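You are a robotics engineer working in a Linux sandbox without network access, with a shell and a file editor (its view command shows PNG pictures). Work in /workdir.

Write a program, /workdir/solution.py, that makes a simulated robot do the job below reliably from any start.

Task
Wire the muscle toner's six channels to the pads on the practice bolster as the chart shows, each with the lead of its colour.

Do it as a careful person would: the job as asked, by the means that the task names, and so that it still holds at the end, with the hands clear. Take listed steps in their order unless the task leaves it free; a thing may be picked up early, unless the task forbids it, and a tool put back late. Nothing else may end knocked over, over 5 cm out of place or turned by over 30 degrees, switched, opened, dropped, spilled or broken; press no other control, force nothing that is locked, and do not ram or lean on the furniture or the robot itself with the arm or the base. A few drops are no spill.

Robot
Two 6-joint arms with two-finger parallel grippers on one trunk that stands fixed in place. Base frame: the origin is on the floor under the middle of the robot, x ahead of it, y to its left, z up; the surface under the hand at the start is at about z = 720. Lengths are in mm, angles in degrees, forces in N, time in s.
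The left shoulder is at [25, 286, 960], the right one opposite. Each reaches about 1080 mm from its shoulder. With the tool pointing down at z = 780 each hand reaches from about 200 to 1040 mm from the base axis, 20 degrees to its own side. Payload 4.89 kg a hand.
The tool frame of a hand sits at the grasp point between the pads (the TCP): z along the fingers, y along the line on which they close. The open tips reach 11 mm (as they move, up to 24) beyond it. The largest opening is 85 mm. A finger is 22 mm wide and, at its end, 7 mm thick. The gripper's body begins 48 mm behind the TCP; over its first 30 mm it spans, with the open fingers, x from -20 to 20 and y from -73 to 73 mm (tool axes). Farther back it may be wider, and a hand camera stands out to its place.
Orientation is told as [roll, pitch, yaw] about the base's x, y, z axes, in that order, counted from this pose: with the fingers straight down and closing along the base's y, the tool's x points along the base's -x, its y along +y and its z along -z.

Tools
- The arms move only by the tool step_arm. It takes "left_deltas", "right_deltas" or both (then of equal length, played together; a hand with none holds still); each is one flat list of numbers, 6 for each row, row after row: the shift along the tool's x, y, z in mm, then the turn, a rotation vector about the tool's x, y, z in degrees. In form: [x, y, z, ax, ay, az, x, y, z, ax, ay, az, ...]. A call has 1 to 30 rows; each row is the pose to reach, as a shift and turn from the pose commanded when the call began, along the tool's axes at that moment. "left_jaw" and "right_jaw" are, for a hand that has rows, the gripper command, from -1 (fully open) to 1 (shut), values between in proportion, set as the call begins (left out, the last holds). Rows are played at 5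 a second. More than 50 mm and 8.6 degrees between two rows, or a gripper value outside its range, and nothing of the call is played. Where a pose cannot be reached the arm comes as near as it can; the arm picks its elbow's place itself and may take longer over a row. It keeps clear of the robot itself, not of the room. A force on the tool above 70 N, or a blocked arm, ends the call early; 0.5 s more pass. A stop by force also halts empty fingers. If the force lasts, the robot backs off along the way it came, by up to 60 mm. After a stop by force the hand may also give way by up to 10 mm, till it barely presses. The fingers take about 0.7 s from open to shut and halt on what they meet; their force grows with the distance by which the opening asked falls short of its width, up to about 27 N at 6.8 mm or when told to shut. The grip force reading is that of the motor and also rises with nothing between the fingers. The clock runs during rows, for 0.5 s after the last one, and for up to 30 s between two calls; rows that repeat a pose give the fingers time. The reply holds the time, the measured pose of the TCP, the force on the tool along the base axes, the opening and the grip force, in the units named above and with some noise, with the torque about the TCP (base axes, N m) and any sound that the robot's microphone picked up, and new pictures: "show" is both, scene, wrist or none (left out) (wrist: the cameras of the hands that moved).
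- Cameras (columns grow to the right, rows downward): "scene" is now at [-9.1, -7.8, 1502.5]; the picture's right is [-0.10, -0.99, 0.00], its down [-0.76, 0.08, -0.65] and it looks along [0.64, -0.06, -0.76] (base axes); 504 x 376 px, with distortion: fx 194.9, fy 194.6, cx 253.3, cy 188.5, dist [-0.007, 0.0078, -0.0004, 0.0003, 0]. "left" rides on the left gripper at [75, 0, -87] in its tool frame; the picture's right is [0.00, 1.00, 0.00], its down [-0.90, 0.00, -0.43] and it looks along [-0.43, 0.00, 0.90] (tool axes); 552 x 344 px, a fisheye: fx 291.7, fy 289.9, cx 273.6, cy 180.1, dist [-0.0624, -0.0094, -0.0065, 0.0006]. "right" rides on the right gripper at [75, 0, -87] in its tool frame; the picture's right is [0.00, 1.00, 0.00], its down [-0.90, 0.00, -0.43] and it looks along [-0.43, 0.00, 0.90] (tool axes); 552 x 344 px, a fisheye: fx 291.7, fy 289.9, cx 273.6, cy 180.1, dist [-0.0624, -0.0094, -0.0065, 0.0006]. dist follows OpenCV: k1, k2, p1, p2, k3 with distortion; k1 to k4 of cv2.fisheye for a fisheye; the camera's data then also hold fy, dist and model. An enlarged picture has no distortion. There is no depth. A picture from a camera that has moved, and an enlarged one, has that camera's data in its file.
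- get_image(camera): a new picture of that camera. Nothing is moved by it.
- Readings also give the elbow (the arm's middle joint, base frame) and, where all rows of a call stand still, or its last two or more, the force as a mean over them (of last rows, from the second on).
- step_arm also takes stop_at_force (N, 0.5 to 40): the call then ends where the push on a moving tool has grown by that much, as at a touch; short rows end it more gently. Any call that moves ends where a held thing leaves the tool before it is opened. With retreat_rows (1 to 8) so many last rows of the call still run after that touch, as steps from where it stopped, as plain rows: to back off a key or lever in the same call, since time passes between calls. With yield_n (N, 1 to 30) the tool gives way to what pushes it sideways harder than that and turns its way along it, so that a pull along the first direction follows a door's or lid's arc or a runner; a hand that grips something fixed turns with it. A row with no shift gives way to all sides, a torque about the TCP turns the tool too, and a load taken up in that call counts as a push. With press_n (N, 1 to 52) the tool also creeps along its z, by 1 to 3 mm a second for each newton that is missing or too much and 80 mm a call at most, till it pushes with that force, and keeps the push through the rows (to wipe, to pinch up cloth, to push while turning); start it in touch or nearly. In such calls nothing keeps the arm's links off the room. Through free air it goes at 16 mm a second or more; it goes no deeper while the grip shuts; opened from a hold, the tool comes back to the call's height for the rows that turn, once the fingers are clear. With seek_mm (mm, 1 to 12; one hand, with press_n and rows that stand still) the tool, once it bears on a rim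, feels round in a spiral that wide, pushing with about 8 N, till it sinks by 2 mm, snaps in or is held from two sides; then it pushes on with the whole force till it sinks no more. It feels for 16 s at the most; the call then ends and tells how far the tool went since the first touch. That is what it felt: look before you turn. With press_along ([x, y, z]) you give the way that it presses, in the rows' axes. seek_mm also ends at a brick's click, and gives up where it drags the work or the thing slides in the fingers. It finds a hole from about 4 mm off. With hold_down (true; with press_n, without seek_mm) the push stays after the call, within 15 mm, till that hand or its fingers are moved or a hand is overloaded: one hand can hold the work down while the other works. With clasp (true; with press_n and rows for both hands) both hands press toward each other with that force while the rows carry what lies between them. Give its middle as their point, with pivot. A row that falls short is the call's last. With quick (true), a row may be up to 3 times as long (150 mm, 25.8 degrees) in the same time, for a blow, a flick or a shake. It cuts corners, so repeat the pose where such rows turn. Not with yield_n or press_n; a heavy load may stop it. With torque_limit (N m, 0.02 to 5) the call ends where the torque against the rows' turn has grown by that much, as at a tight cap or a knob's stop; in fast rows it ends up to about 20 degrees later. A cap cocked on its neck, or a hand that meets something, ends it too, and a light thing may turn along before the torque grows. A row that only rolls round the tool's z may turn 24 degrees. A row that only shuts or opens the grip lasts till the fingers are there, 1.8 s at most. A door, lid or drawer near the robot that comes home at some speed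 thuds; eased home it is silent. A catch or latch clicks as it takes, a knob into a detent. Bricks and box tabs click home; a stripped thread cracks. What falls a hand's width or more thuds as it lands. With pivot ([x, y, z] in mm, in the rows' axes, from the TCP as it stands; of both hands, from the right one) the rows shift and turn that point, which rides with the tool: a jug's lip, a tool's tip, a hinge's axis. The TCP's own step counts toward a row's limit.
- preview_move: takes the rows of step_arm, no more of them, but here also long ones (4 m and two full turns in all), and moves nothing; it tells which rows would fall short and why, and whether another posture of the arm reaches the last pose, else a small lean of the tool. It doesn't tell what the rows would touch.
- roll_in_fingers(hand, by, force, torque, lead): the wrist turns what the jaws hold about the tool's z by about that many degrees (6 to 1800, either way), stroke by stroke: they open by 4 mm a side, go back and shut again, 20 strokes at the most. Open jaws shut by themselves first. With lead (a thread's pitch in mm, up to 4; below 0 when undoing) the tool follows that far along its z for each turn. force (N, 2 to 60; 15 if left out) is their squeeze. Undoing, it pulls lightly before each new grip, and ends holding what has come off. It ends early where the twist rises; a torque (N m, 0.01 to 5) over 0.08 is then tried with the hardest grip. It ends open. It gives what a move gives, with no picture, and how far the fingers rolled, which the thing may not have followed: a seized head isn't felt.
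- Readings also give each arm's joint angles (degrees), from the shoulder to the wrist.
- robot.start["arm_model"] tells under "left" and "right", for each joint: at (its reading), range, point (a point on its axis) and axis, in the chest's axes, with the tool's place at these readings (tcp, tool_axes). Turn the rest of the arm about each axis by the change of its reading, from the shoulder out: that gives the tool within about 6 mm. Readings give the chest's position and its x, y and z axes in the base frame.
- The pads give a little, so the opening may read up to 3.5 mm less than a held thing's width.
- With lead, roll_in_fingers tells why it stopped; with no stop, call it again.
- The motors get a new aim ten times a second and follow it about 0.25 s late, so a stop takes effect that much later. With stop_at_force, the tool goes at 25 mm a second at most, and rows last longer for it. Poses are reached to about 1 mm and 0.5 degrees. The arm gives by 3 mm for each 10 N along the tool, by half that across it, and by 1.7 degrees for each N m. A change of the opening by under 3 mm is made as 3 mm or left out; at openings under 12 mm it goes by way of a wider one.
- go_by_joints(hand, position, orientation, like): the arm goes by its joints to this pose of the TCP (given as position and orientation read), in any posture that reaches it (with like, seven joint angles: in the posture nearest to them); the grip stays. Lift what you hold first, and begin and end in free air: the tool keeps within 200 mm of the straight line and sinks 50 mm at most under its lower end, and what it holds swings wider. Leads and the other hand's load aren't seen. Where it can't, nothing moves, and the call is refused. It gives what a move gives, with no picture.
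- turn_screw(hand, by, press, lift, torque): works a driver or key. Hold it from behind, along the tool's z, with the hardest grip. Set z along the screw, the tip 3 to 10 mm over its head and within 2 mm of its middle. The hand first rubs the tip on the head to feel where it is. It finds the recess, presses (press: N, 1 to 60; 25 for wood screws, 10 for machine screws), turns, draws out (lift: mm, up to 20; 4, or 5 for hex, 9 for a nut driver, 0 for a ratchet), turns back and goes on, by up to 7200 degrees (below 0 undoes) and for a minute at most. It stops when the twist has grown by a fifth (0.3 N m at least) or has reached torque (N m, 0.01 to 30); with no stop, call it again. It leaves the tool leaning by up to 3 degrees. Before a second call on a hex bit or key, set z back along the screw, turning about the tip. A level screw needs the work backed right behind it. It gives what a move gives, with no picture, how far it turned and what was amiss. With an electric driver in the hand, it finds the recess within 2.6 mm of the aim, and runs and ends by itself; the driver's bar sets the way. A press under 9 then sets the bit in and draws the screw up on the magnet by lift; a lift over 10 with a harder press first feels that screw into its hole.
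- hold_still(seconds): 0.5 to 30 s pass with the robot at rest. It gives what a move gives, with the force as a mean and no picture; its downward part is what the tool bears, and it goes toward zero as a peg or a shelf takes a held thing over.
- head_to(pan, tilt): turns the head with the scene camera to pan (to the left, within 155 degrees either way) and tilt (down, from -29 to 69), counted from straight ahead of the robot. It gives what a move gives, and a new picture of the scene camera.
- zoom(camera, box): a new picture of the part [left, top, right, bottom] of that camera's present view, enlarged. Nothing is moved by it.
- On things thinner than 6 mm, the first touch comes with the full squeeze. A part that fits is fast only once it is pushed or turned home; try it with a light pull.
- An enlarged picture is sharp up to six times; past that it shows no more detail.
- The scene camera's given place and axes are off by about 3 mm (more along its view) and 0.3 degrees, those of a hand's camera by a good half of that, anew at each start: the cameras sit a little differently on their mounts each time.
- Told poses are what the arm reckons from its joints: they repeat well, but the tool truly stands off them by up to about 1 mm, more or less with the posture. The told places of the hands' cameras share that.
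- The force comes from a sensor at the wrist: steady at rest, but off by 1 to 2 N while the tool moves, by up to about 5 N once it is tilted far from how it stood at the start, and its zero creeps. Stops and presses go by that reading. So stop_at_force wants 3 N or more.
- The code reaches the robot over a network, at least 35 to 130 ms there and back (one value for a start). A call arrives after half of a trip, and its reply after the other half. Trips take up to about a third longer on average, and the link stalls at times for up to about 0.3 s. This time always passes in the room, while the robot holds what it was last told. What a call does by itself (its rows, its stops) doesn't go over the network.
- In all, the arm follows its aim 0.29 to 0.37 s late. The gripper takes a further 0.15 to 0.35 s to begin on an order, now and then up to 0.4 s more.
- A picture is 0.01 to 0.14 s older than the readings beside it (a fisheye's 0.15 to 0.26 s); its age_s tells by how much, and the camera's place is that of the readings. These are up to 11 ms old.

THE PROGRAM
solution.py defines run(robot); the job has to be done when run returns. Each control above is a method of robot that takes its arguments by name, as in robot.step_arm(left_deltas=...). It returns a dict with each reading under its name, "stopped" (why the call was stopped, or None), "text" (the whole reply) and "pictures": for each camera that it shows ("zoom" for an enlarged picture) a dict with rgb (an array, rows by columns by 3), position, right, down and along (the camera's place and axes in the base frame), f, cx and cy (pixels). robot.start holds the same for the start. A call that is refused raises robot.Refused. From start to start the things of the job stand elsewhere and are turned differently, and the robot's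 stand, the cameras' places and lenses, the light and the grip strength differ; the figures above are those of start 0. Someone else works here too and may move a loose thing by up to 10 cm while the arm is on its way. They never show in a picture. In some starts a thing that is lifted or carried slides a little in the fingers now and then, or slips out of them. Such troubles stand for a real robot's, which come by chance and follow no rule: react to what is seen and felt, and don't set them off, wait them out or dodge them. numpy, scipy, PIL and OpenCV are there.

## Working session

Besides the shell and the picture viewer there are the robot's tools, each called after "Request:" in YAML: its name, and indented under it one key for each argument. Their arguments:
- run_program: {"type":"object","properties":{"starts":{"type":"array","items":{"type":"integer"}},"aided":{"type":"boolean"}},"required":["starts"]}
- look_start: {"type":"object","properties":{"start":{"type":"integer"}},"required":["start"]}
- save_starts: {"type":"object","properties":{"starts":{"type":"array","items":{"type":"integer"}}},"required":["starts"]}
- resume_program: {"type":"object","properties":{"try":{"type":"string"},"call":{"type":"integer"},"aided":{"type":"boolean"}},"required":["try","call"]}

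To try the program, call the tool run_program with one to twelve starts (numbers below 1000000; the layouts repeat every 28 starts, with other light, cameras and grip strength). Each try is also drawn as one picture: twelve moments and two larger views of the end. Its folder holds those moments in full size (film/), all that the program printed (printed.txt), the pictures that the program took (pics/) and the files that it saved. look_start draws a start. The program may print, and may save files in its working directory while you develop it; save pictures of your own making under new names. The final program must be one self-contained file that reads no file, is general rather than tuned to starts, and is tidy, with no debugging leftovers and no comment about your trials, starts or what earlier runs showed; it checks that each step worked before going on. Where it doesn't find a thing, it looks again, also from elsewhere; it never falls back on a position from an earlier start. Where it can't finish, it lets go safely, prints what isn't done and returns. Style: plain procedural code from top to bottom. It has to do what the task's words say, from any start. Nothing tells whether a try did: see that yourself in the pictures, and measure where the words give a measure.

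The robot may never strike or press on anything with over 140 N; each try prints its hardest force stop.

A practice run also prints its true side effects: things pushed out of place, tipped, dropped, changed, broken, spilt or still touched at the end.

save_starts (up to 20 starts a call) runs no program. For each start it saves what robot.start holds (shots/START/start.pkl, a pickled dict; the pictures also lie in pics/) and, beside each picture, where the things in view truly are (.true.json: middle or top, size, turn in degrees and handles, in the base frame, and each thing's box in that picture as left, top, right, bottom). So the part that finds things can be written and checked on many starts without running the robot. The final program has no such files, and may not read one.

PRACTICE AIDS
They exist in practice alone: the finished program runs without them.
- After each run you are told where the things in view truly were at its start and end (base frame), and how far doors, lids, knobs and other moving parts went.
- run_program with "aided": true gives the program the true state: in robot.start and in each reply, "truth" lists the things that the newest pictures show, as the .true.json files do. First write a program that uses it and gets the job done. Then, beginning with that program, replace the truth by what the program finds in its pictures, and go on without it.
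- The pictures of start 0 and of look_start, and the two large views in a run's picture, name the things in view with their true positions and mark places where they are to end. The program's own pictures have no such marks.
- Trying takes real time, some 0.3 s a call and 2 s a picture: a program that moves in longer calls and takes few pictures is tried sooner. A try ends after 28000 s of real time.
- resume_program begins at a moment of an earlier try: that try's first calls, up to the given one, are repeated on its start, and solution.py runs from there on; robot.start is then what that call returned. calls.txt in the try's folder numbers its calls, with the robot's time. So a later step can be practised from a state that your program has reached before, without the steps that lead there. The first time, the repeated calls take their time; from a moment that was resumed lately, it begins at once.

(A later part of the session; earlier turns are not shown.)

```bash
cd /workdir; cat dev/src/f_pick.py dev/src/h_run.py
```

```text
# ---------------------------------------------------------------- picking up and carrying plugs

def grasp_stance(plug, along=-5.0):
    """The stance in which the fingertips stand on the table on either side of a plug's barrel."""
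    return plug.place + along * unit(plug.heading) + (FINGERTIP - RADIUS) * UP, tool_axes(plug.heading)


def hand_room(position, axes):
    return (room_round(position + HAND_SHAPE[:, :3] @ axes.T) - HAND_SHAPE[:, 3]).min()


def can_take(hand, plug):
    position, axes = grasp_stance(plug)
    return reaches(hand, position, axes, 15) and reaches(hand, position + 70 * UP, axes, 10) and hand_room(position, axes) > 0


def clutter(pic, masks, plug, along=-5.0):
    """The share of the table under the two fingers that is taken up by cords."""
    leads = sum(masks.values())
    middle = plug.place + along * unit(plug.heading) - 3 * UP
    prints = [grid(middle + side * 13 * unit(plug.heading + 90), unit(plug.heading), unit(plug.heading + 90), 24, 7, 1.0)
              for side in (-1, 1)]
    return sample(pic, leads, np.vstack(prints)).mean()


def look_from_above(hand, thing):
    """Bring the hand over a plug or a stretch of cord; returns its camera's picture and the leads' masks in that."""
    over, axes = grasp_stance(thing, 15)
    over = over + 65 * UP
    if length((stance_of(hand)[0] - over)[:2]) > 80 and reaches(hand, over + 50 * UP, axes, 5):
        travel({hand: (over + 50 * UP, axes)}, rest=0, jaws={hand: 21})
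    travel({hand: (over, axes)}, rest=2, jaws={hand: 21})
    pic = picture(hand)
    return pic, lead_masks(pic)


def look_closely(hand, plug):
    """Find a plug again with the hand's camera; also tells where along it to grip."""
    for _ in range(4):
        pic, masks = look_from_above(hand, plug)
        plugs = loose_plugs(pic, masks, plug.colour, plug.place, 300, 0.7)
        note("close", plug.colour, *[np.r_[p.place[:2], p.heading, p.score * 10] for p in plugs])  #D
        if not plugs:
            break
        seen = max(plugs, key=lambda other: other.score - length(other.place - plug.place) / 120)
        if length(seen.place - plug.place) < 35 and abs(wrap(seen.heading - plug.heading)) < 30:
            note("clutter", [100 * clutter(pic, masks, seen, along) for along in (-11, -8, -5, -2, 1)])  #D
            return seen, min((-5, -2, -8, 1, -11), key=lambda along: clutter(pic, masks, seen, along) + abs(along + 5) / 400)
        plug = seen
        if not can_take(hand, plug):
            break
    raise Trouble(f"the {plug.colour} plug is not where it was")


def search(colour):
    """Look for a plug that the head's camera has missed, with the left hand's camera from several places."""
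    for spot in ((110, -120), (110, 180), (330, 150), (250, 430)):
        position, axes = to_base(job.mat.pose, (*spot, 240)), tool_axes(job.mat.pose[2])
        if reaches("left", position, axes) and hand_room(position, axes) > 30:
            travel({"left": (position, axes)}, rest=2)
            pic = picture("left")
            plugs = loose_plugs(pic, lead_masks(pic), colour, position, 500, 1.0)
            note("SEARCH", colour, *[np.r_[p.place[:2], p.heading, p.score * 10] for p in plugs])  #D
            if plugs:
                return plugs[0]
    return None


def pinch(hand, thing, along, thickness):
    """Take a plug or a cord as deep between the fingers as the table allows; returns how far they stayed above that."""
    low, axes = grasp_stance(thing, along)
    touch = min(3.5 + 2 * job.failures[thing.colour], 9)
    travel({hand: (low + 20 * UP, axes)}, step=25)
    move({hand: (low + 5.5 * UP, axes)}, step=5, rest=0, stop_at_force=touch)
    set_jaws(hand, 16)
    shift(hand, (low[2] - 6 - stance_of(hand)[0][2]) * UP, rows=4, rest=0, stop_at_force=touch)
    raised = stance_of(hand)[0][2] - low[2]
    shift(hand, 1.5 * UP, rest=0)
    set_jaws(hand, 0)
    position, axes = stance_of(hand)
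    lying = thing.place + (raised if abs(raised) < 2 else 0) * UP
    offset = axes.T @ (lying - position) * (1, 0, 1)
    note("PICK", hand, thing.colour, "along", along, "raised", raised, "width", opening(hand), "offset", offset)  #D
    if opening(hand) < thickness:
        raise Trouble(f"the {thing.colour} lead did not come between the fingers")
    job.held[hand] = SimpleNamespace(colour=thing.colour, heading=thing.heading, offset=offset, thickness=thickness)
    carry(hand, (position + 30 * UP, axes), step=15, rest=0, stop_at_force=SNAG)
    return raised


def pick(hand, plug):
    """Take a plug by its barrel; False if the grip is shallow or has caught a cord as well."""
    return pinch(hand, *look_closely(hand, plug), 10) < 2.5 and opening(hand) < 12.8


def carry(hand, stance, step=35.0, **options):
    """Move a hand that holds a lead, and make sure that it still holds it; if it is stopped, go back a little."""
    start = stance_of(hand)[0]
    free = move({hand: stance}, step=step, **options)
    if not free:
        back = start - stance_of(hand)[0]
        shift(hand, back * 20 / max(length(back), 20), rows=2, rest=3)
    check_grip(hand)
    if not free or length(stance_of(hand)[0] - stance[0]) > 15:
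        raise Trouble(f"the {hand} hand was held up on its way")


def check_grip(hand):
    grip = job.held[hand]
    if opening(hand) < 0.8 * grip.thickness:
        job.held[hand] = None
        raise Trouble(f"the {grip.colour} lead has slipped out of the fingers")


def plug_place(hand):
    position, axes = stance_of(hand)
    return position + axes @ job.held[hand].offset


def holding(hand, place, heading, toward=None):
    """The stance that puts the held plug at a place, the fingers leant toward a heading as far as the reach demands."""
    if toward is None:
        toward = heading_of(place - job.arms[hand].point[0])
    for lean in range(0, 81, 5):
        axes = tool_axes(heading, lean * unit(toward - 90))
        if reaches(hand, place - axes @ job.held[hand].offset, axes):
            return place - axes @ job.held[hand].offset, axes
    raise Trouble(f"the {hand} hand cannot reach a place")


def put_down(hand, spot, heading):
    """Lay the held plug on the table at a spot and leave it there."""
    height = 45 + 90 * (room_round(np.linspace(plug_place(hand), spot + 45 * UP, 30)).min() < 60)
    carry(hand, holding(hand, spot + height * UP, heading), rest=0, stop_at_force=SNAG)
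    carry(hand, holding(hand, spot + 22 * UP, heading))
    shift(hand, -20 * UP, rows=4, rest=0, stop_at_force=3.5)
    let_go(hand)


def let_go(hand):
    set_jaws(hand, 24)
    job.held[hand] = None
    shift(hand, -85 * stance_of(hand)[1][:, 2], rows=4, rest=0)


def lay_out(colour):
    """Draw the held lead up clear of the others, and trail it down along the front of the devices, toward the toner."""
    heading, here = job.toner.pose[2] + 90, plug_place("left") * (1, 1, 0) + TABLE * UP
    socket = seat(job.toner, colour, 70)
    far = to_device(job.bolster, socket - (LEAD_LENGTH + 30) * unit(heading))[1]
    spot = clear_spot(to_base(job.bolster.pose, (-80, min(far, 370), 0)), colour)
    note("lay", colour, "spot", to_device(job.bolster, spot))  #D
    carry("left", holding("left", here + 0.5 * LEAD_LENGTH * UP, job.held["left"].heading), step=30, rest=0)
    carry("left", holding("left", here + (LEAD_LENGTH + 10) * UP, heading), step=30, rest=0)
    along = unit(heading_of(socket - spot))
    carry("left", holding("left", spot + 50 * along + (LEAD_LENGTH - 10) * UP, heading), gently=True)
    carry("left", holding("left", spot + 60 * along + (LEAD_LENGTH - 42) * UP, heading), step=1.5, rest=0)
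    carry("left", holding("left", spot + 200 * along + (LEAD_LENGTH - 100) * UP, heading), step=15, rest=0)
    carry("left", holding("left", socket + 90 * UP, heading), step=30, rest=0)


def draw_out(colour, plug):
    """Pinch a lead's cord near an end whose plug cannot be taken or seen, and lift that end over to a clear spot."""
    anchors = [seat(device, colour) for device in seated_in(colour)]
    holds = [hold for hold in find_cord(job.view, job.masks, colour, to_base(job.mat.pose, (300, 60, 0)), 1300)
             if can_take("left", hold) and room_round(hold.place) > 45 and room_to_edge(hold.place) > 10]
    if not holds:
        raise Trouble(f"the {colour} lead is not seen where it can be taken")
    holds.sort(key=lambda hold: abs(length(hold.place - plug.place) - 80) if plug
               else -sum(length(hold.place - anchor) for anchor in anchors))
    aim = holds[job.failures[colour] // 2 % min(len(holds), 3)]
    holds = [hold for hold in find_cord(*look_from_above("left", aim), colour, aim.place, 150)
             if abs(np.cos(np.radians(hold.heading - aim.heading))) > 0.75 and can_take("left", hold)]
    if not holds:
        raise Trouble(f"the {colour} cord is not where it was")
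    hold = min(holds, key=lambda hold: length(hold.place - aim.place))
    hold.heading = aim.heading + wrap(2 * (hold.heading - aim.heading)) / 2
    pinch("left", hold, 0, 0.8)
    end = min(length(hold.place - plug.place) + 20, 200) if plug else 200
    tether = max([LEAD_LENGTH - 150 - 1.5 * end] + [length(hold.place - anchor) for anchor in anchors])
    spot = clear_spot(to_base(job.bolster.pose, (-80, 230, 0)), colour, tether)
    back = unit(heading_of(seat(job.toner, colour) - spot))
    note("DRAWOUT", colour, "end", end, "tether", tether, "hold", to_device(job.bolster, hold.place), "spot", to_device(job.bolster, spot))  #D
    for place in (hold.place + 40 * back, spot + 30 * back):
        carry("left", holding("left", place + (end + 50) * UP, hold.heading), rest=0, stop_at_force=SNAG - 2)
    put_down("left", spot + 0.7 * end * back, hold.heading)


# ---------------------------------------------------------------- the job

def cord_core(colour):
    """A lead's mask without the thin fringes in which other leads blend into its colour."""
    return cv2.morphologyEx(job.masks[colour], cv2.MORPH_OPEN, cv2.getStructuringElement(cv2.MORPH_CROSS, (3, 3)))


def pieces(colour):
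    """The pieces into which a lead's picture is cut by the cords that lie across it."""
    _, labels = cv2.connectedComponents(cv2.dilate(job.masks[colour].astype(np.uint8), np.ones((2, 2))))
    sizes = np.bincount(labels.ravel(), cord_core(colour).ravel())
    return [(labels == i).astype(np.uint8) for i in np.flatnonzero(sizes > 50)]


def leads_across(colour):
    """The colours of the leads that are seen in the gaps between a lead's pieces."""
    gaps = sum(cv2.dilate(piece, np.ones((17, 17))) for piece in pieces(colour)) > 1
    return [other for other in LEADS if other != colour and (cord_core(other) * gaps).sum() > 8]


def can_reach(plug):
    return plug is not None and any(can_take(hand, plug) for hand in HANDS)


def next_lead():
    """The colour to work on next and its best plug, if one is seen; None if nothing is left to try.

    A half-wired lead comes first, unless a loose lead lies on it; else one that lies clear and on top.
    """
    colours = [colour for colour in LEADS if len(seated_in(colour)) < 2 and job.failures[colour] < ATTEMPTS]
    half_wired = [colour for colour in colours if seated_in(colour)]
    in_the_way = [other for colour in half_wired for other in leads_across(colour) if not seated_in(other)]
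    cuts = {colour: min(len(pieces(colour)), 5) for colour in colours}

    def cost(choice):
        colour, plug = choice
        trouble = 15 if not can_reach(plug) else (30 * clutter(job.view, job.masks, plug) + 3 * (not can_take("left", plug))
                                                  + to_device(job.mat, plug.place)[0] / 100 - 4 * plug.score)
        return trouble + cuts[colour] + 8 * job.failures[colour] - 45 * (colour in half_wired) - 60 * (colour in in_the_way)

    for p in job.plugs:  #D
        if p.colour in colours: note("  plug", p.colour, to_device(job.bolster, p.place)[:2].round(), p.heading, "score", p.score, "clutter", clutter(job.view, job.masks, p), "pieces", cuts[p.colour], "take", [can_take(h, p) for h in HANDS], "cost", cost((p.colour, p)))  #D
    if in_the_way:  #D
        note("IN THE WAY", *in_the_way)  #D
    choices = [(colour, plug) for colour in colours for plug in [p for p in job.plugs if p.colour == colour] or [None]]
    return min(choices, key=cost, default=None)


def connect(plug):
    """Plug in one end of a lead, the toner's first. A plug that is hard to take is only moved to a better place."""
    hand = "left" if can_take("left", plug) else "right"
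    device = job.bolster if (plug.colour, "toner") in job.seated else job.toner
    if not pick(hand, plug) or hand == "right":
        put_down(hand, clear_spot(plug.place + 100 * unit(plug.heading), plug.colour), job.held[hand].heading)
        return
    if seated_in(plug.colour):
        lifted = plug_place("left") + 100 * UP + 20 * unit(heading_of(seat(*seated_in(plug.colour), plug.colour) - plug.place))
        carry("left", holding("left", lifted, plug.heading), rest=0, stop_at_force=SNAG)
        carry("left", before(device, 70, 90), rest=0, stop_at_force=SNAG)
    else:
        lay_out(plug.colour)
    plug_in(device)


def work_on(colour, plug):
    """Bring a lead one step further: by its plug or, where that is hidden, hemmed in or keeps failing, by its cord."""
    plug = plug or search(colour)
    if can_reach(plug) and job.failures[colour] % 4 < 3:
        connect(plug)
    else:
        draw_out(colour, plug)


def back_out():
    """After a step has failed, take the hands off the devices and lay down what is held, beyond the bolster's end."""
    if job.held["left"] and room_round(plug_place("left")) < 50:
        shift("left", 30 * unit(heading_of(stance_of("left")[1][:, 0])), rows=3, rest=0)
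        shift("left", 70 * UP, rows=3, rest=0, stop_at_force=SNAG)
    if not job.held["right"] and stance_of("right")[1][2, 2] > -0.7:
        lift_off()
    for hand in HANDS:
        try:
            if job.held[hand]:
                park(*(other for other in HANDS if not job.held[other]))
                spot = clear_spot(to_base(job.bolster.pose, (-80, 230, 0)), job.held[hand].colour)
                put_down(hand, spot, job.bolster.pose[2] - 90)
        except (Trouble, job.robot.Refused):
            if job.held[hand]:
                drop = plug_place(hand)[2] - TABLE - 10
                shift(hand, -drop * UP, rows=int(abs(drop) / 25) + 1, rest=0, stop_at_force=4)
        if job.held[hand] or opening(hand) < 9 or stance_of(hand)[0][2] < TABLE + 130:
            let_go(hand)


def begin(robot):
    job.robot, job.now = robot, robot.start
    job.arms = {hand: arm_model(hand) for hand in HANDS}
    job.toner, job.bolster, job.chart, job.mat = toner_model(), bolster_model(), chart_model(), mat_model()
    job.held, job.failures = dict.fromkeys(HANDS), dict.fromkeys(LEADS, 0)
    job.wiring, job.seated, job.snapped = None, set(), False


def bring_toner_within_reach():
    """Draw the toner toward the right hand, by a little only, if that hand could not hold it where it stands."""
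    drawn = 0
    while drawn < 40 and toner_out_of_reach():
        by = min(toner_out_of_reach() + 6, 42 - drawn)
        note("DRAW", by)  #D
        drawn += by
        draw_toner(by)
        park("left")
        look_over_table()


def wire_up():
    """Work lead by lead. A round that seats no plug counts against its lead, until that has had its attempts."""
    while choice := next_lead():
        if len(job.seated) >= 2 * NLEADS: break  #D
        colour, seated = choice[0], len(job.seated)
        try:
            work_on(*choice)
        except (Trouble, job.robot.Refused) as trouble:
            note("TROUBLE", colour, str(trouble))  #D
            print(f"Trying again: {trouble}.")
            picture("scene")  #D
            back_out()
        park(*HANDS)
        look_over_table()
        job.failures[colour] += len(job.seated) <= seated


def report():
    missing = [f"the {colour} lead is not in the {name}" for colour in LEADS for name in ("toner", "bolster")
               if (colour, name) not in job.seated]
    print(f"Not done: {'; '.join(missing)}." if missing else "All six channels are wired as the chart shows.")


def run(robot):
    begin(robot)
    for _ in range(3):
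        try:
            park(*HANDS)
            survey()
            look_over_table()
            if not job.seated:
                bring_toner_within_reach()
            wire_up()
            break
        except (Trouble, robot.Refused) as trouble:
            note("TROUBLE top", str(trouble))  #D
            print(f"Stopped: {trouble}.")
            back_out()
    report()
```

```bash
cd /workdir; cat dev/src/g_plug.py; cat dev/lib.py; cat dev/lg.sh dev/sub.py dev/exp.sh dev/tv.py
```

```text
# ---------------------------------------------------------------- holding the devices

def pressing(point, turn):
    """The stance in which the right hand, leant far over, has the lower edge of its fingertips on a point."""
    toward = heading_of(point - job.arms["right"].point[0]) + turn
    axes = tool_axes(toward + 180, 60 * unit(toward - 90))
    return point - axes @ (-11, 0, FINGERTIP), axes


def holding_down(device, along, nearer=0.0):
    """Where the right hand holds a device, as near to a hole as the left hand allows; None if it is out of reach."""
    if device is job.bolster:
        spots = [((35, min(along + 138, 115), 69), 35)]
    else:
        spots = [((65, u + nearer, 93), turn) for u in np.linspace(min(along + 150, 126), 126, 8) for turn in (20, 8)]
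    for spot, turn in spots:
        position, axes = pressing(to_base(device.pose, spot), turn)
        if reaches("right", position, axes, 15):
            return position, axes
    return None


def toner_out_of_reach():
    """By how much the toner has to come along its row before the right hand can hold it."""
    return next((nearer for nearer in range(0, 100, 2) if holding_down(job.toner, 126, nearer)), 100)


def draw_toner(by):
    """Hook the left fingers over the toner's far end and draw it toward the right hand."""
    heading = job.toner.pose[2]
    hooks = [(to_base(job.toner.pose, (inward, -160, 76)), tool_axes(heading, lean * unit(heading - 75)))
             for inward in (50, 35, 20) for lean in (35, 45, 55)]
    hooks = [(tip - FINGERTIP * axes[:, 2], axes) for tip, axes in hooks]
    position, axes = next((hook for hook in hooks if reaches("left", hook[0] + 20 * UP, hook[1], 15)), hooks[-1])
    travel({"left": (position + 30 * UP - 90 * axes[:, 2], axes)}, jaws={"left": 0}, rest=0)
    travel({"left": (position + 35 * UP, axes)}, step=25)
    if move({"left": (position, axes)}, step=10, stop_at_force=6):
        if not shift("left", 35 * unit(heading - 90), rows=7, rest=0, stop_at_force=6):
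            shift("left", (by + 5) * unit(heading - 90), rows=8, stop_at_force=40)
        shift("left", 15 * unit(heading + 90), rows=2, rest=0)
    shift("left", 30 * UP - 90 * axes[:, 2], rows=4, rest=0)


def hold_down(stance):
    """Press the right fingers on a device's top, so that it does not slide."""
    position, axes = stance
    travel({"right": (position + 50 * UP - 110 * axes[:, 2], axes)}, jaws={"right": 10}, rest=0)
    travel({"right": (position + 15 * UP, axes)}, step=25)
    if shift("right", -28 * UP, rows=6, rest=0, stop_at_force=5):
        raise Trouble("the fingers did not meet the device's top")
    note("touch", stance_of("right")[0] - position)  #D
    for _ in range(3):
        for share in (0.6, 1.0):
            shift("right", np.zeros(3), rest=6, press_n=share * HOLDING_FORCE, press_along=(-UP @ axes).tolist(), hold_down=True)
        if force_on("right")[2] > 0.75 * HOLDING_FORCE:
            return
    raise Trouble("the device could not be held down")


def lift_off():
    shift("right", 45 * UP, rows=3, rest=0)
    shift("right", 35 * UP - 110 * stance_of("right")[1][:, 2], rows=4, rest=0)


# ---------------------------------------------------------------- plugging in

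def refit(device):
    """Find a device exactly from the left hand, which hovers before it; False if it stands somewhere else by now."""
    pic = picture("left")
    hidden = cv2.dilate(sum(colour_masks(pic).values()), None, iterations=2)
    cv2.fillPoly(hidden, [FINGERS_IN_VIEW], 1)
    image = np.where(hidden > 0, np.nan, brightness(pic))
    near, score = fit_device(pic, image, device, device.pose, (17, 17, 5), 4)
    far, rival = fit_device(pic, image, device, device.pose, (110, 110, 15), 5)
    note("refit", device.name, near, "by", near - device.pose, "score", score, rival)  #D
    if max(score, rival) < 0.22:
        raise Trouble(f"the {device.name} is not where it was")
    device.pose = far if rival > score + 0.03 else near
    return device.pose is near


def before(device, back, up=0.0, aside=0.0, tilt=0.0):
    """The stance that has the held plug that far before, above and beside its seat, with its pin raised by an angle."""
    grip = job.held["left"]
    _, axes = holding("left", seat(device, grip.colour, -5, 50), device.pose[2], device.pose[2] + 90)
    axes = axes @ Rotation.from_euler("y", -tilt, degrees=True).as_matrix()
    return seat(device, grip.colour, back, up) + aside * unit(device.pose[2] - 90) - axes @ grip.offset, axes


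def approach(device):
    """Bring the held plug before a device, far enough from the row's first hole to see all of it, and find it exactly."""
    aside = max(0, -22 - hole_of(device, job.held["left"].colour)[1]) if device is job.toner else 0
    for _ in range(3):
        carry("left", before(device, 35, 80, aside), rest=2)
        if refit(device):
            return
    raise Trouble(f"the {device.name} could not be made out")


def slot_view(ahead):
    """An enlarged picture of what lies that far ahead of the held plug's middle, seen between the fingers."""
    middle = plug_place("left") - ahead * stance_of("left")[1][:, 0]
    return enlarged("left", picture("left"), box_round(middle, 26))


def barrel_front(pic):
    """The top of the held barrel's round front in a picture from the left hand."""
    grip, axes = job.held["left"], stance_of("left")[1]
    points = grid(plug_place("left") - axes @ (BARREL - 4, 0, RADIUS), axes[:, 1], -axes[:, 0], 25, 40, 0.2)
    hue = LEADS[grip.colour] - np.mean(LEADS[grip.colour])
    rgb = sample(pic, pic["rgb"], points)
    vivid = np.sqrt(np.clip(rgb @ hue / (hue @ hue), 0.8 * (rgb.max(2) > 240), 0.8))
    ahead, aside = np.mgrid[-50:16, -40:41] * 0.2
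    off = np.hypot(aside, np.maximum(ahead + 5.7, 0))
    inside, rim = (off > 3) & (off < 5.7), (off > 5.9) & (off < 7.5) & (ahead > -5.7)
    scores = cv2.matchTemplate(np.float32(vivid), np.float32(inside / inside.sum() - rim / rim.sum()), cv2.TM_CCORR)
    _, score, _, (column, row) = cv2.minMaxLoc(scores)
    note("front", (row + 50) * 0.2 - 24, (column + 40) * 0.2 - 12.5, "score", score)  #D
    if score < 0.18:
        raise Trouble(f"the {grip.colour} plug is not seen in the fingers")
    return points[row + 50, column + 40]


def pin_showing(pic, front):
    """How much of the pin shows beyond the barrel's front against a dark ground."""
    axes = stance_of("left")[1]
    strip = sample(pic, brightness(pic), grid(front - 7.5 * axes[:, 0], axes[:, 1], -axes[:, 0], 8, 14, 0.2))
    contrast = strip[:, 15:26].mean(1) - np.minimum(strip[:, :8].mean(1), strip[:, -8:].mean(1))
    return 0.5 + 0.2 * np.cumsum(contrast - 0.3).argmax()


def measure_grip(device):
    """See how the plug sits in the fingers: the further its pin hangs down, the less of it shows beyond the barrel."""
    grip, axes = job.held["left"], before(device, 0)[1]
    hole = hole_of(device, grip.colour)
    dark = hole + ((0, -21.5 * np.sign(hole[1]), 4) if device is job.toner else (-10, 0, -30))
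    carry("left", (to_base(device.pose, dark) - axes @ (grip.offset + (-50, 0, 31)), axes), step=15, rest=2)
    pic = slot_view(18)
    front = barrel_front(pic)
    pin = pin_showing(pic, front)
    tilt = (9.0 - pin) / 0.35 if pin > 1 else 32.0
    grip.tilt = max(tilt, -12) if abs(tilt) > 4 else 0.0
    sin, cos = np.sin(np.radians(grip.tilt)), np.cos(np.radians(grip.tilt))
    raised = max(0, 15 * sin - 5 * cos, -24 * sin)
    position, axes = stance_of("left")
    grip.offset = (front - position) @ axes + (BARREL * cos + RADIUS * sin + raised, 0, RADIUS * cos - BARREL * sin - raised)
    note("GRIP", "pin", pin, "tilt", grip.tilt, "offset", grip.offset)  #D


def find_hole(pic, device, hole):
    """Where the dark hole lies that is expected at a point of a device's front."""
    points = grid(hole, unit(device.pose[2] - 90), UP, 22, 22, 0.2)
    face = cv2.GaussianBlur(sample(pic, brightness(pic), points), (0, 0), 3)
    spokes = [(int(round(18 * np.sin(t))), int(round(18 * np.cos(t)))) for t in np.radians(np.arange(0, 360, 45))]
    core = cv2.GaussianBlur(face, (0, 0), 4)
    contrast = np.sort([np.roll(face, spoke, (0, 1)) for spoke in spokes], 0)[1] - core
    contrast = contrast[18:-18, 18:-18]
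    row, column = np.unravel_index(contrast.argmax(), contrast.shape)
    note("hole", (column + 18) * 0.2 - 11, (row + 18) * 0.2 - 11, "contrast", contrast.max())  #D
    if contrast.max() < 0.15:
        return hole
    return on_plane(pic, project(pic, points[row + 18, column + 18]), hole, UP)


def steer(place):
    """Shift the held plug to a place, to within a millimetre, unless it touches something on the way."""
    for _ in range(3):
        error = place - plug_place("left")
        if length(error) > 0.7 and length(force_on("left") - job.held["left"].load) < 4:
            shift("left", error, rows=int(length(error) / 5) + 1, stop_at_force=8)


def start_plug(device):
    """Bring the pin level before its hole and feel it in until it meets the catch; returns the hole's place."""
    grip, inward = job.held["left"], unit(device.pose[2])
    carry("left", before(device, 22), step=8, rest=2, stop_at_force=10)
    hole = find_hole(slot_view(30), device, to_base(device.pose, hole_of(device, grip.colour)))
    if grip.tilt:
        carry("left", before(device, 26, tilt=grip.tilt), rest=2, stop_at_force=10)
    job.snapped, grip.load = False, force_on("left")
    for width, up in ((3, 0), (4, 3), (4, -3)):
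        steer(hole - (TIP + 8) * inward + up * UP)
        shift("left", np.zeros(3), press_n=10, seek_mm=width, press_along=(inward @ stance_of("left")[1]).tolist())
        check_grip("left")
        tip = plug_place("left") + TIP * inward - hole
        note("START", grip.colour, device.name, "depth", tip @ inward, "u", tip @ unit(device.pose[2] - 90), "z", tip[2], "snap", job.snapped, extra()[:120])  #D
        if job.snapped or (tip @ inward > 2.5 and "sank" in (job.now["stopped"] or "")):
            return hole
        shift("left", -11 * inward, rows=2, rest=2)
    raise Trouble(f"the {grip.colour} plug does not go into the {device.name}")


def push_on(device, hole, force, depth, rocking=()):
    """Push a started plug on, giving way to its sides, until it snaps in or up to a force or a depth of its pin."""
    grip, inward, rocking = job.held["left"], unit(device.pose[2]), list(rocking)
    pushes = []  #D
    for _ in range(25):
        position, axes = stance_of("left")
        felt = force_on("left") - grip.load
        push = -felt @ inward
        pushes.append("%.0f,%.0f,%.0f/%.1f" % (push, felt @ unit(device.pose[2] - 90), felt[2], (plug_place("left") - hole) @ inward + TIP))  #D
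        if (job.snapped or (push > force and not rocking) or (plug_place("left") - hole) @ inward + TIP > depth
                or (position + axes @ (-11, 0, FINGERTIP) - hole) @ inward > 0 or opening("left") < 3):
            break
        shift("left", rocking.pop(0) if push > force else 2.5 * inward + 0.15 * (felt + push * inward))
    note("HOME", device.name, hole_of(device, grip.colour)[1], job.snapped, "w", opening("left"), *pushes)  #D
    for _ in range(4):
        felt = force_on("left") - grip.load
        if length(felt) > 7:
            shift("left", felt / 5)


def grip_anew(device, place, along, deep):
    """Open the fingers round a plug whose pin rests in a hole, and shut them upright at another place along it."""
    grip, axes = job.held["left"], before(device, 0)[1]
    grip.offset = np.array([along, grip.offset[1], deep])
    set_jaws("left", 18)
    move({"left": (place - axes @ grip.offset, axes)}, step=10, rest=2)
    grip.load = force_on("left")
    set_jaws("left", 0)


def push_home(device, hole):
    """Push a plug home by its barrel or, where that takes more than the pads' friction, from behind its shoulder."""
    place, side = plug_place("left") * (1, 1, 0) + hole[2] * UP, unit(device.pose[2] - 90)
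    push_on(device, hole, 32, 17)
    if not job.snapped:
        grip_anew(device, place, -28, 16)
        push_on(device, hole, PUSHING_FORCE, 28, [-3 * UP, 6 * UP, -3 * UP, 1.5 * side, -3 * side, 1.5 * side - 4 * UP])
    if not job.snapped:
        grip_anew(device, place, -8, 18)
        check_grip("left")
        raise Trouble(f"the {job.held['left'].colour} plug did not snap into the {device.name}")


def plug_in(device):
    """Plug the lead that the left hand holds into a device, while the right hand holds the device down."""
    colour = job.held["left"].colour
    approach(device)
    measure_grip(device)
    stance = holding_down(device, hole_of(device, colour)[1])
    if stance:
        hold_down(stance)
    push_home(device, start_plug(device))
    job.seated.add((colour, device.name))
    let_go("left")
    if stance:
        lift_off()


import glob,pickle,re,sys
src=''.join(open(f).read() for f in sorted(glob.glob('/workdir/dev/src/[a-z]_*.py'))).replace('open("log.txt", "w")','sys.stdout')
exec(src)
class R: pass
def setup(s):
    r=R(); r.start=pickle.load(open(f'/workdir/shots/{s}/start.pkl','rb'))
    begin(r)
    D=pickle.load(open('/workdir/dev/devs.pkl','rb'))
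    if s in D: job.toner.pose,job.bolster.pose,job.chart.pose=[np.array(p) for p in D[s][:3]]
ST=[1,2,3,4,5,6,7,8,9,12,16,17]
def loadpic(f):
    import json
    p=json.load(open(f.replace('.png','.json'))); p=p.get('camera',p) if isinstance(p.get('camera'),dict) else p
    p={k:(np.array(v) if isinstance(v,list) else v) for k,v in p.items()}
    p['rgb']=cv2.imread(f)[:,:,::-1].copy(); return p
def loadview(f):
    pic,poses,job.wiring,job.seated,plugs=pickle.load(open(f,'rb'))
    pic['rgb']=cv2.imdecode(pic['rgb'],1)[:,:,::-1].copy()
    for d,p in zip((job.toner,job.bolster,job.chart,job.mat),poses): d.pose=p
    job.view=pic; job.plugs=[SimpleNamespace(**p) for p in plugs]; return pic
def topview(pic,img=None,mid=(280,80),size=(1150,800),step=1.5):
    h=job.mat.pose[2]; G=grid(to_base(job.mat.pose,(*mid,2)),unit(h-90),-unit(h),*size,step)
    return sample(pic,pic['rgb'] if img is None else img,G)[:,:,::-1].copy()
def maskimg(M):
    o=np.zeros(M['red'].shape+(3,),np.uint8)
    for c in LEADS: o[M[c]>0]=LEADS[c]
    return o
sys.path.insert(0,'/workdir/dev')
from mont import mont
def picat(run,callno):
    """file of the picture taken by a call (calls.txt number)"""
    L=[l.split() for l in open(f'/workdir/runs/{run}/calls.txt')]
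    P=[int(l[0]) for l in L if l[3] in('zoom','get_image','head_to')]
    F=[f for f in sorted(glob.glob(f'/workdir/runs/{run}/pics/*.png'),key=lambda f:int(f.split('/')[-1].split('_')[0])) if not f.split('/')[-1].startswith('000')]
    assert len(P)==len(F),(len(P),len(F))
    return F[P.index(callno)]
def loglines(run,key):
    return [(int(l.split()[0].split('#')[1]),l.split()[1:]) for l in open(f'/workdir/runs/{run}/log.txt') if len(l.split())>1 and l.split()[1]==key]
def statesat(run):
    S={}
    with open(f'/workdir/runs/{run}/state.pkl','rb') as h:
        while True:
            try: n,s=pickle.load(h); S[n]=s
            except EOFError: return S
#!/bin/bash
# key lines of a try's log
for r in "$@"; do echo "== $r"; grep -v '  move\|  shift\|   push\|  plug \| fit \|locate\|likeness\| mat \|clutter\| close \| touch \| front \| hole \| seats \| lay \| refit ' /workdir/runs/$r/log.txt | sed 's/ the left tool went.*//; s/ offset.*//; s/^[0-9]*#//' | cut -c1-170; done
def sub(p,a,b):
    p='/workdir/dev/src/'+p; s=open(p).read(); assert s.count(a)==1,(p,s.count(a),a); open(p,'w').write(s.replace(a,b))
def redef(p,name,new):
    import re
    p='/workdir/dev/src/'+p; s=open(p).read(); m=re.search(r'^def %s\(.*?(?=^def |^# ----|\Z)'%name,s,re.S|re.M); assert m,name
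    open(p,'w').write(s[:m.start()]+(new.strip('\n')+'\n\n\n' if new.strip() else '')+s[m.end():])
#!/bin/bash
# exp.sh FILE TRY CALL
cd /workdir; python - "$@" <<'P'
import sys,glob,pickle
f,t,c=sys.argv[1],sys.argv[2],int(sys.argv[3])
exec(open('dev/lib.py').read())
st=None
with open(f'runs/{t}/state.pkl','rb') as h:
    while True:
        try: n,s=pickle.load(h)
        except EOFError: break
        if n<=c+1: st=s
s=int(t.split('start')[1]); 
try: setup(s)
except Exception: setup(0)
st['arms']=job.arms
out=''.join(open(x).read() for x in sorted(glob.glob('dev/src/[a-z]_*.py')))+'\nSTATE=%r\nCALLNO=%d\n'%(pickle.dumps(st),c)+open('dev/exp_base.py').read()+open(f).read()
open('solution.py','w').write(out)
P
exec(open('/workdir/dev/lib.py').read())
setup(1); ims=[]; lab=[]
cols=int(sys.argv[1]); step=float(sys.argv[2])
for a in sys.argv[3:]:
    r,*sel=a.split(':')
    fs=sorted(glob.glob(f'/workdir/runs/{r}/view_*.pkl'))
    if sel: fs=[fs[int(i)] for i in sel[0].split(',')]
    for f in fs:
        p=loadview(f); im=topview(p,None,(300,80),(1150,780),step)
        for g in job.plugs:
            q=to_device(job.mat,g.place); cv2.circle(im,(int((q[1]-80+575)/step),int((300+390-q[0])/step)),int(30/step),(0,0,0),1)
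        ims.append(im); lab.append(r+' '+f[-7:-4])
mont(ims,'/workdir/v/a.png',cols,1,lab)
```

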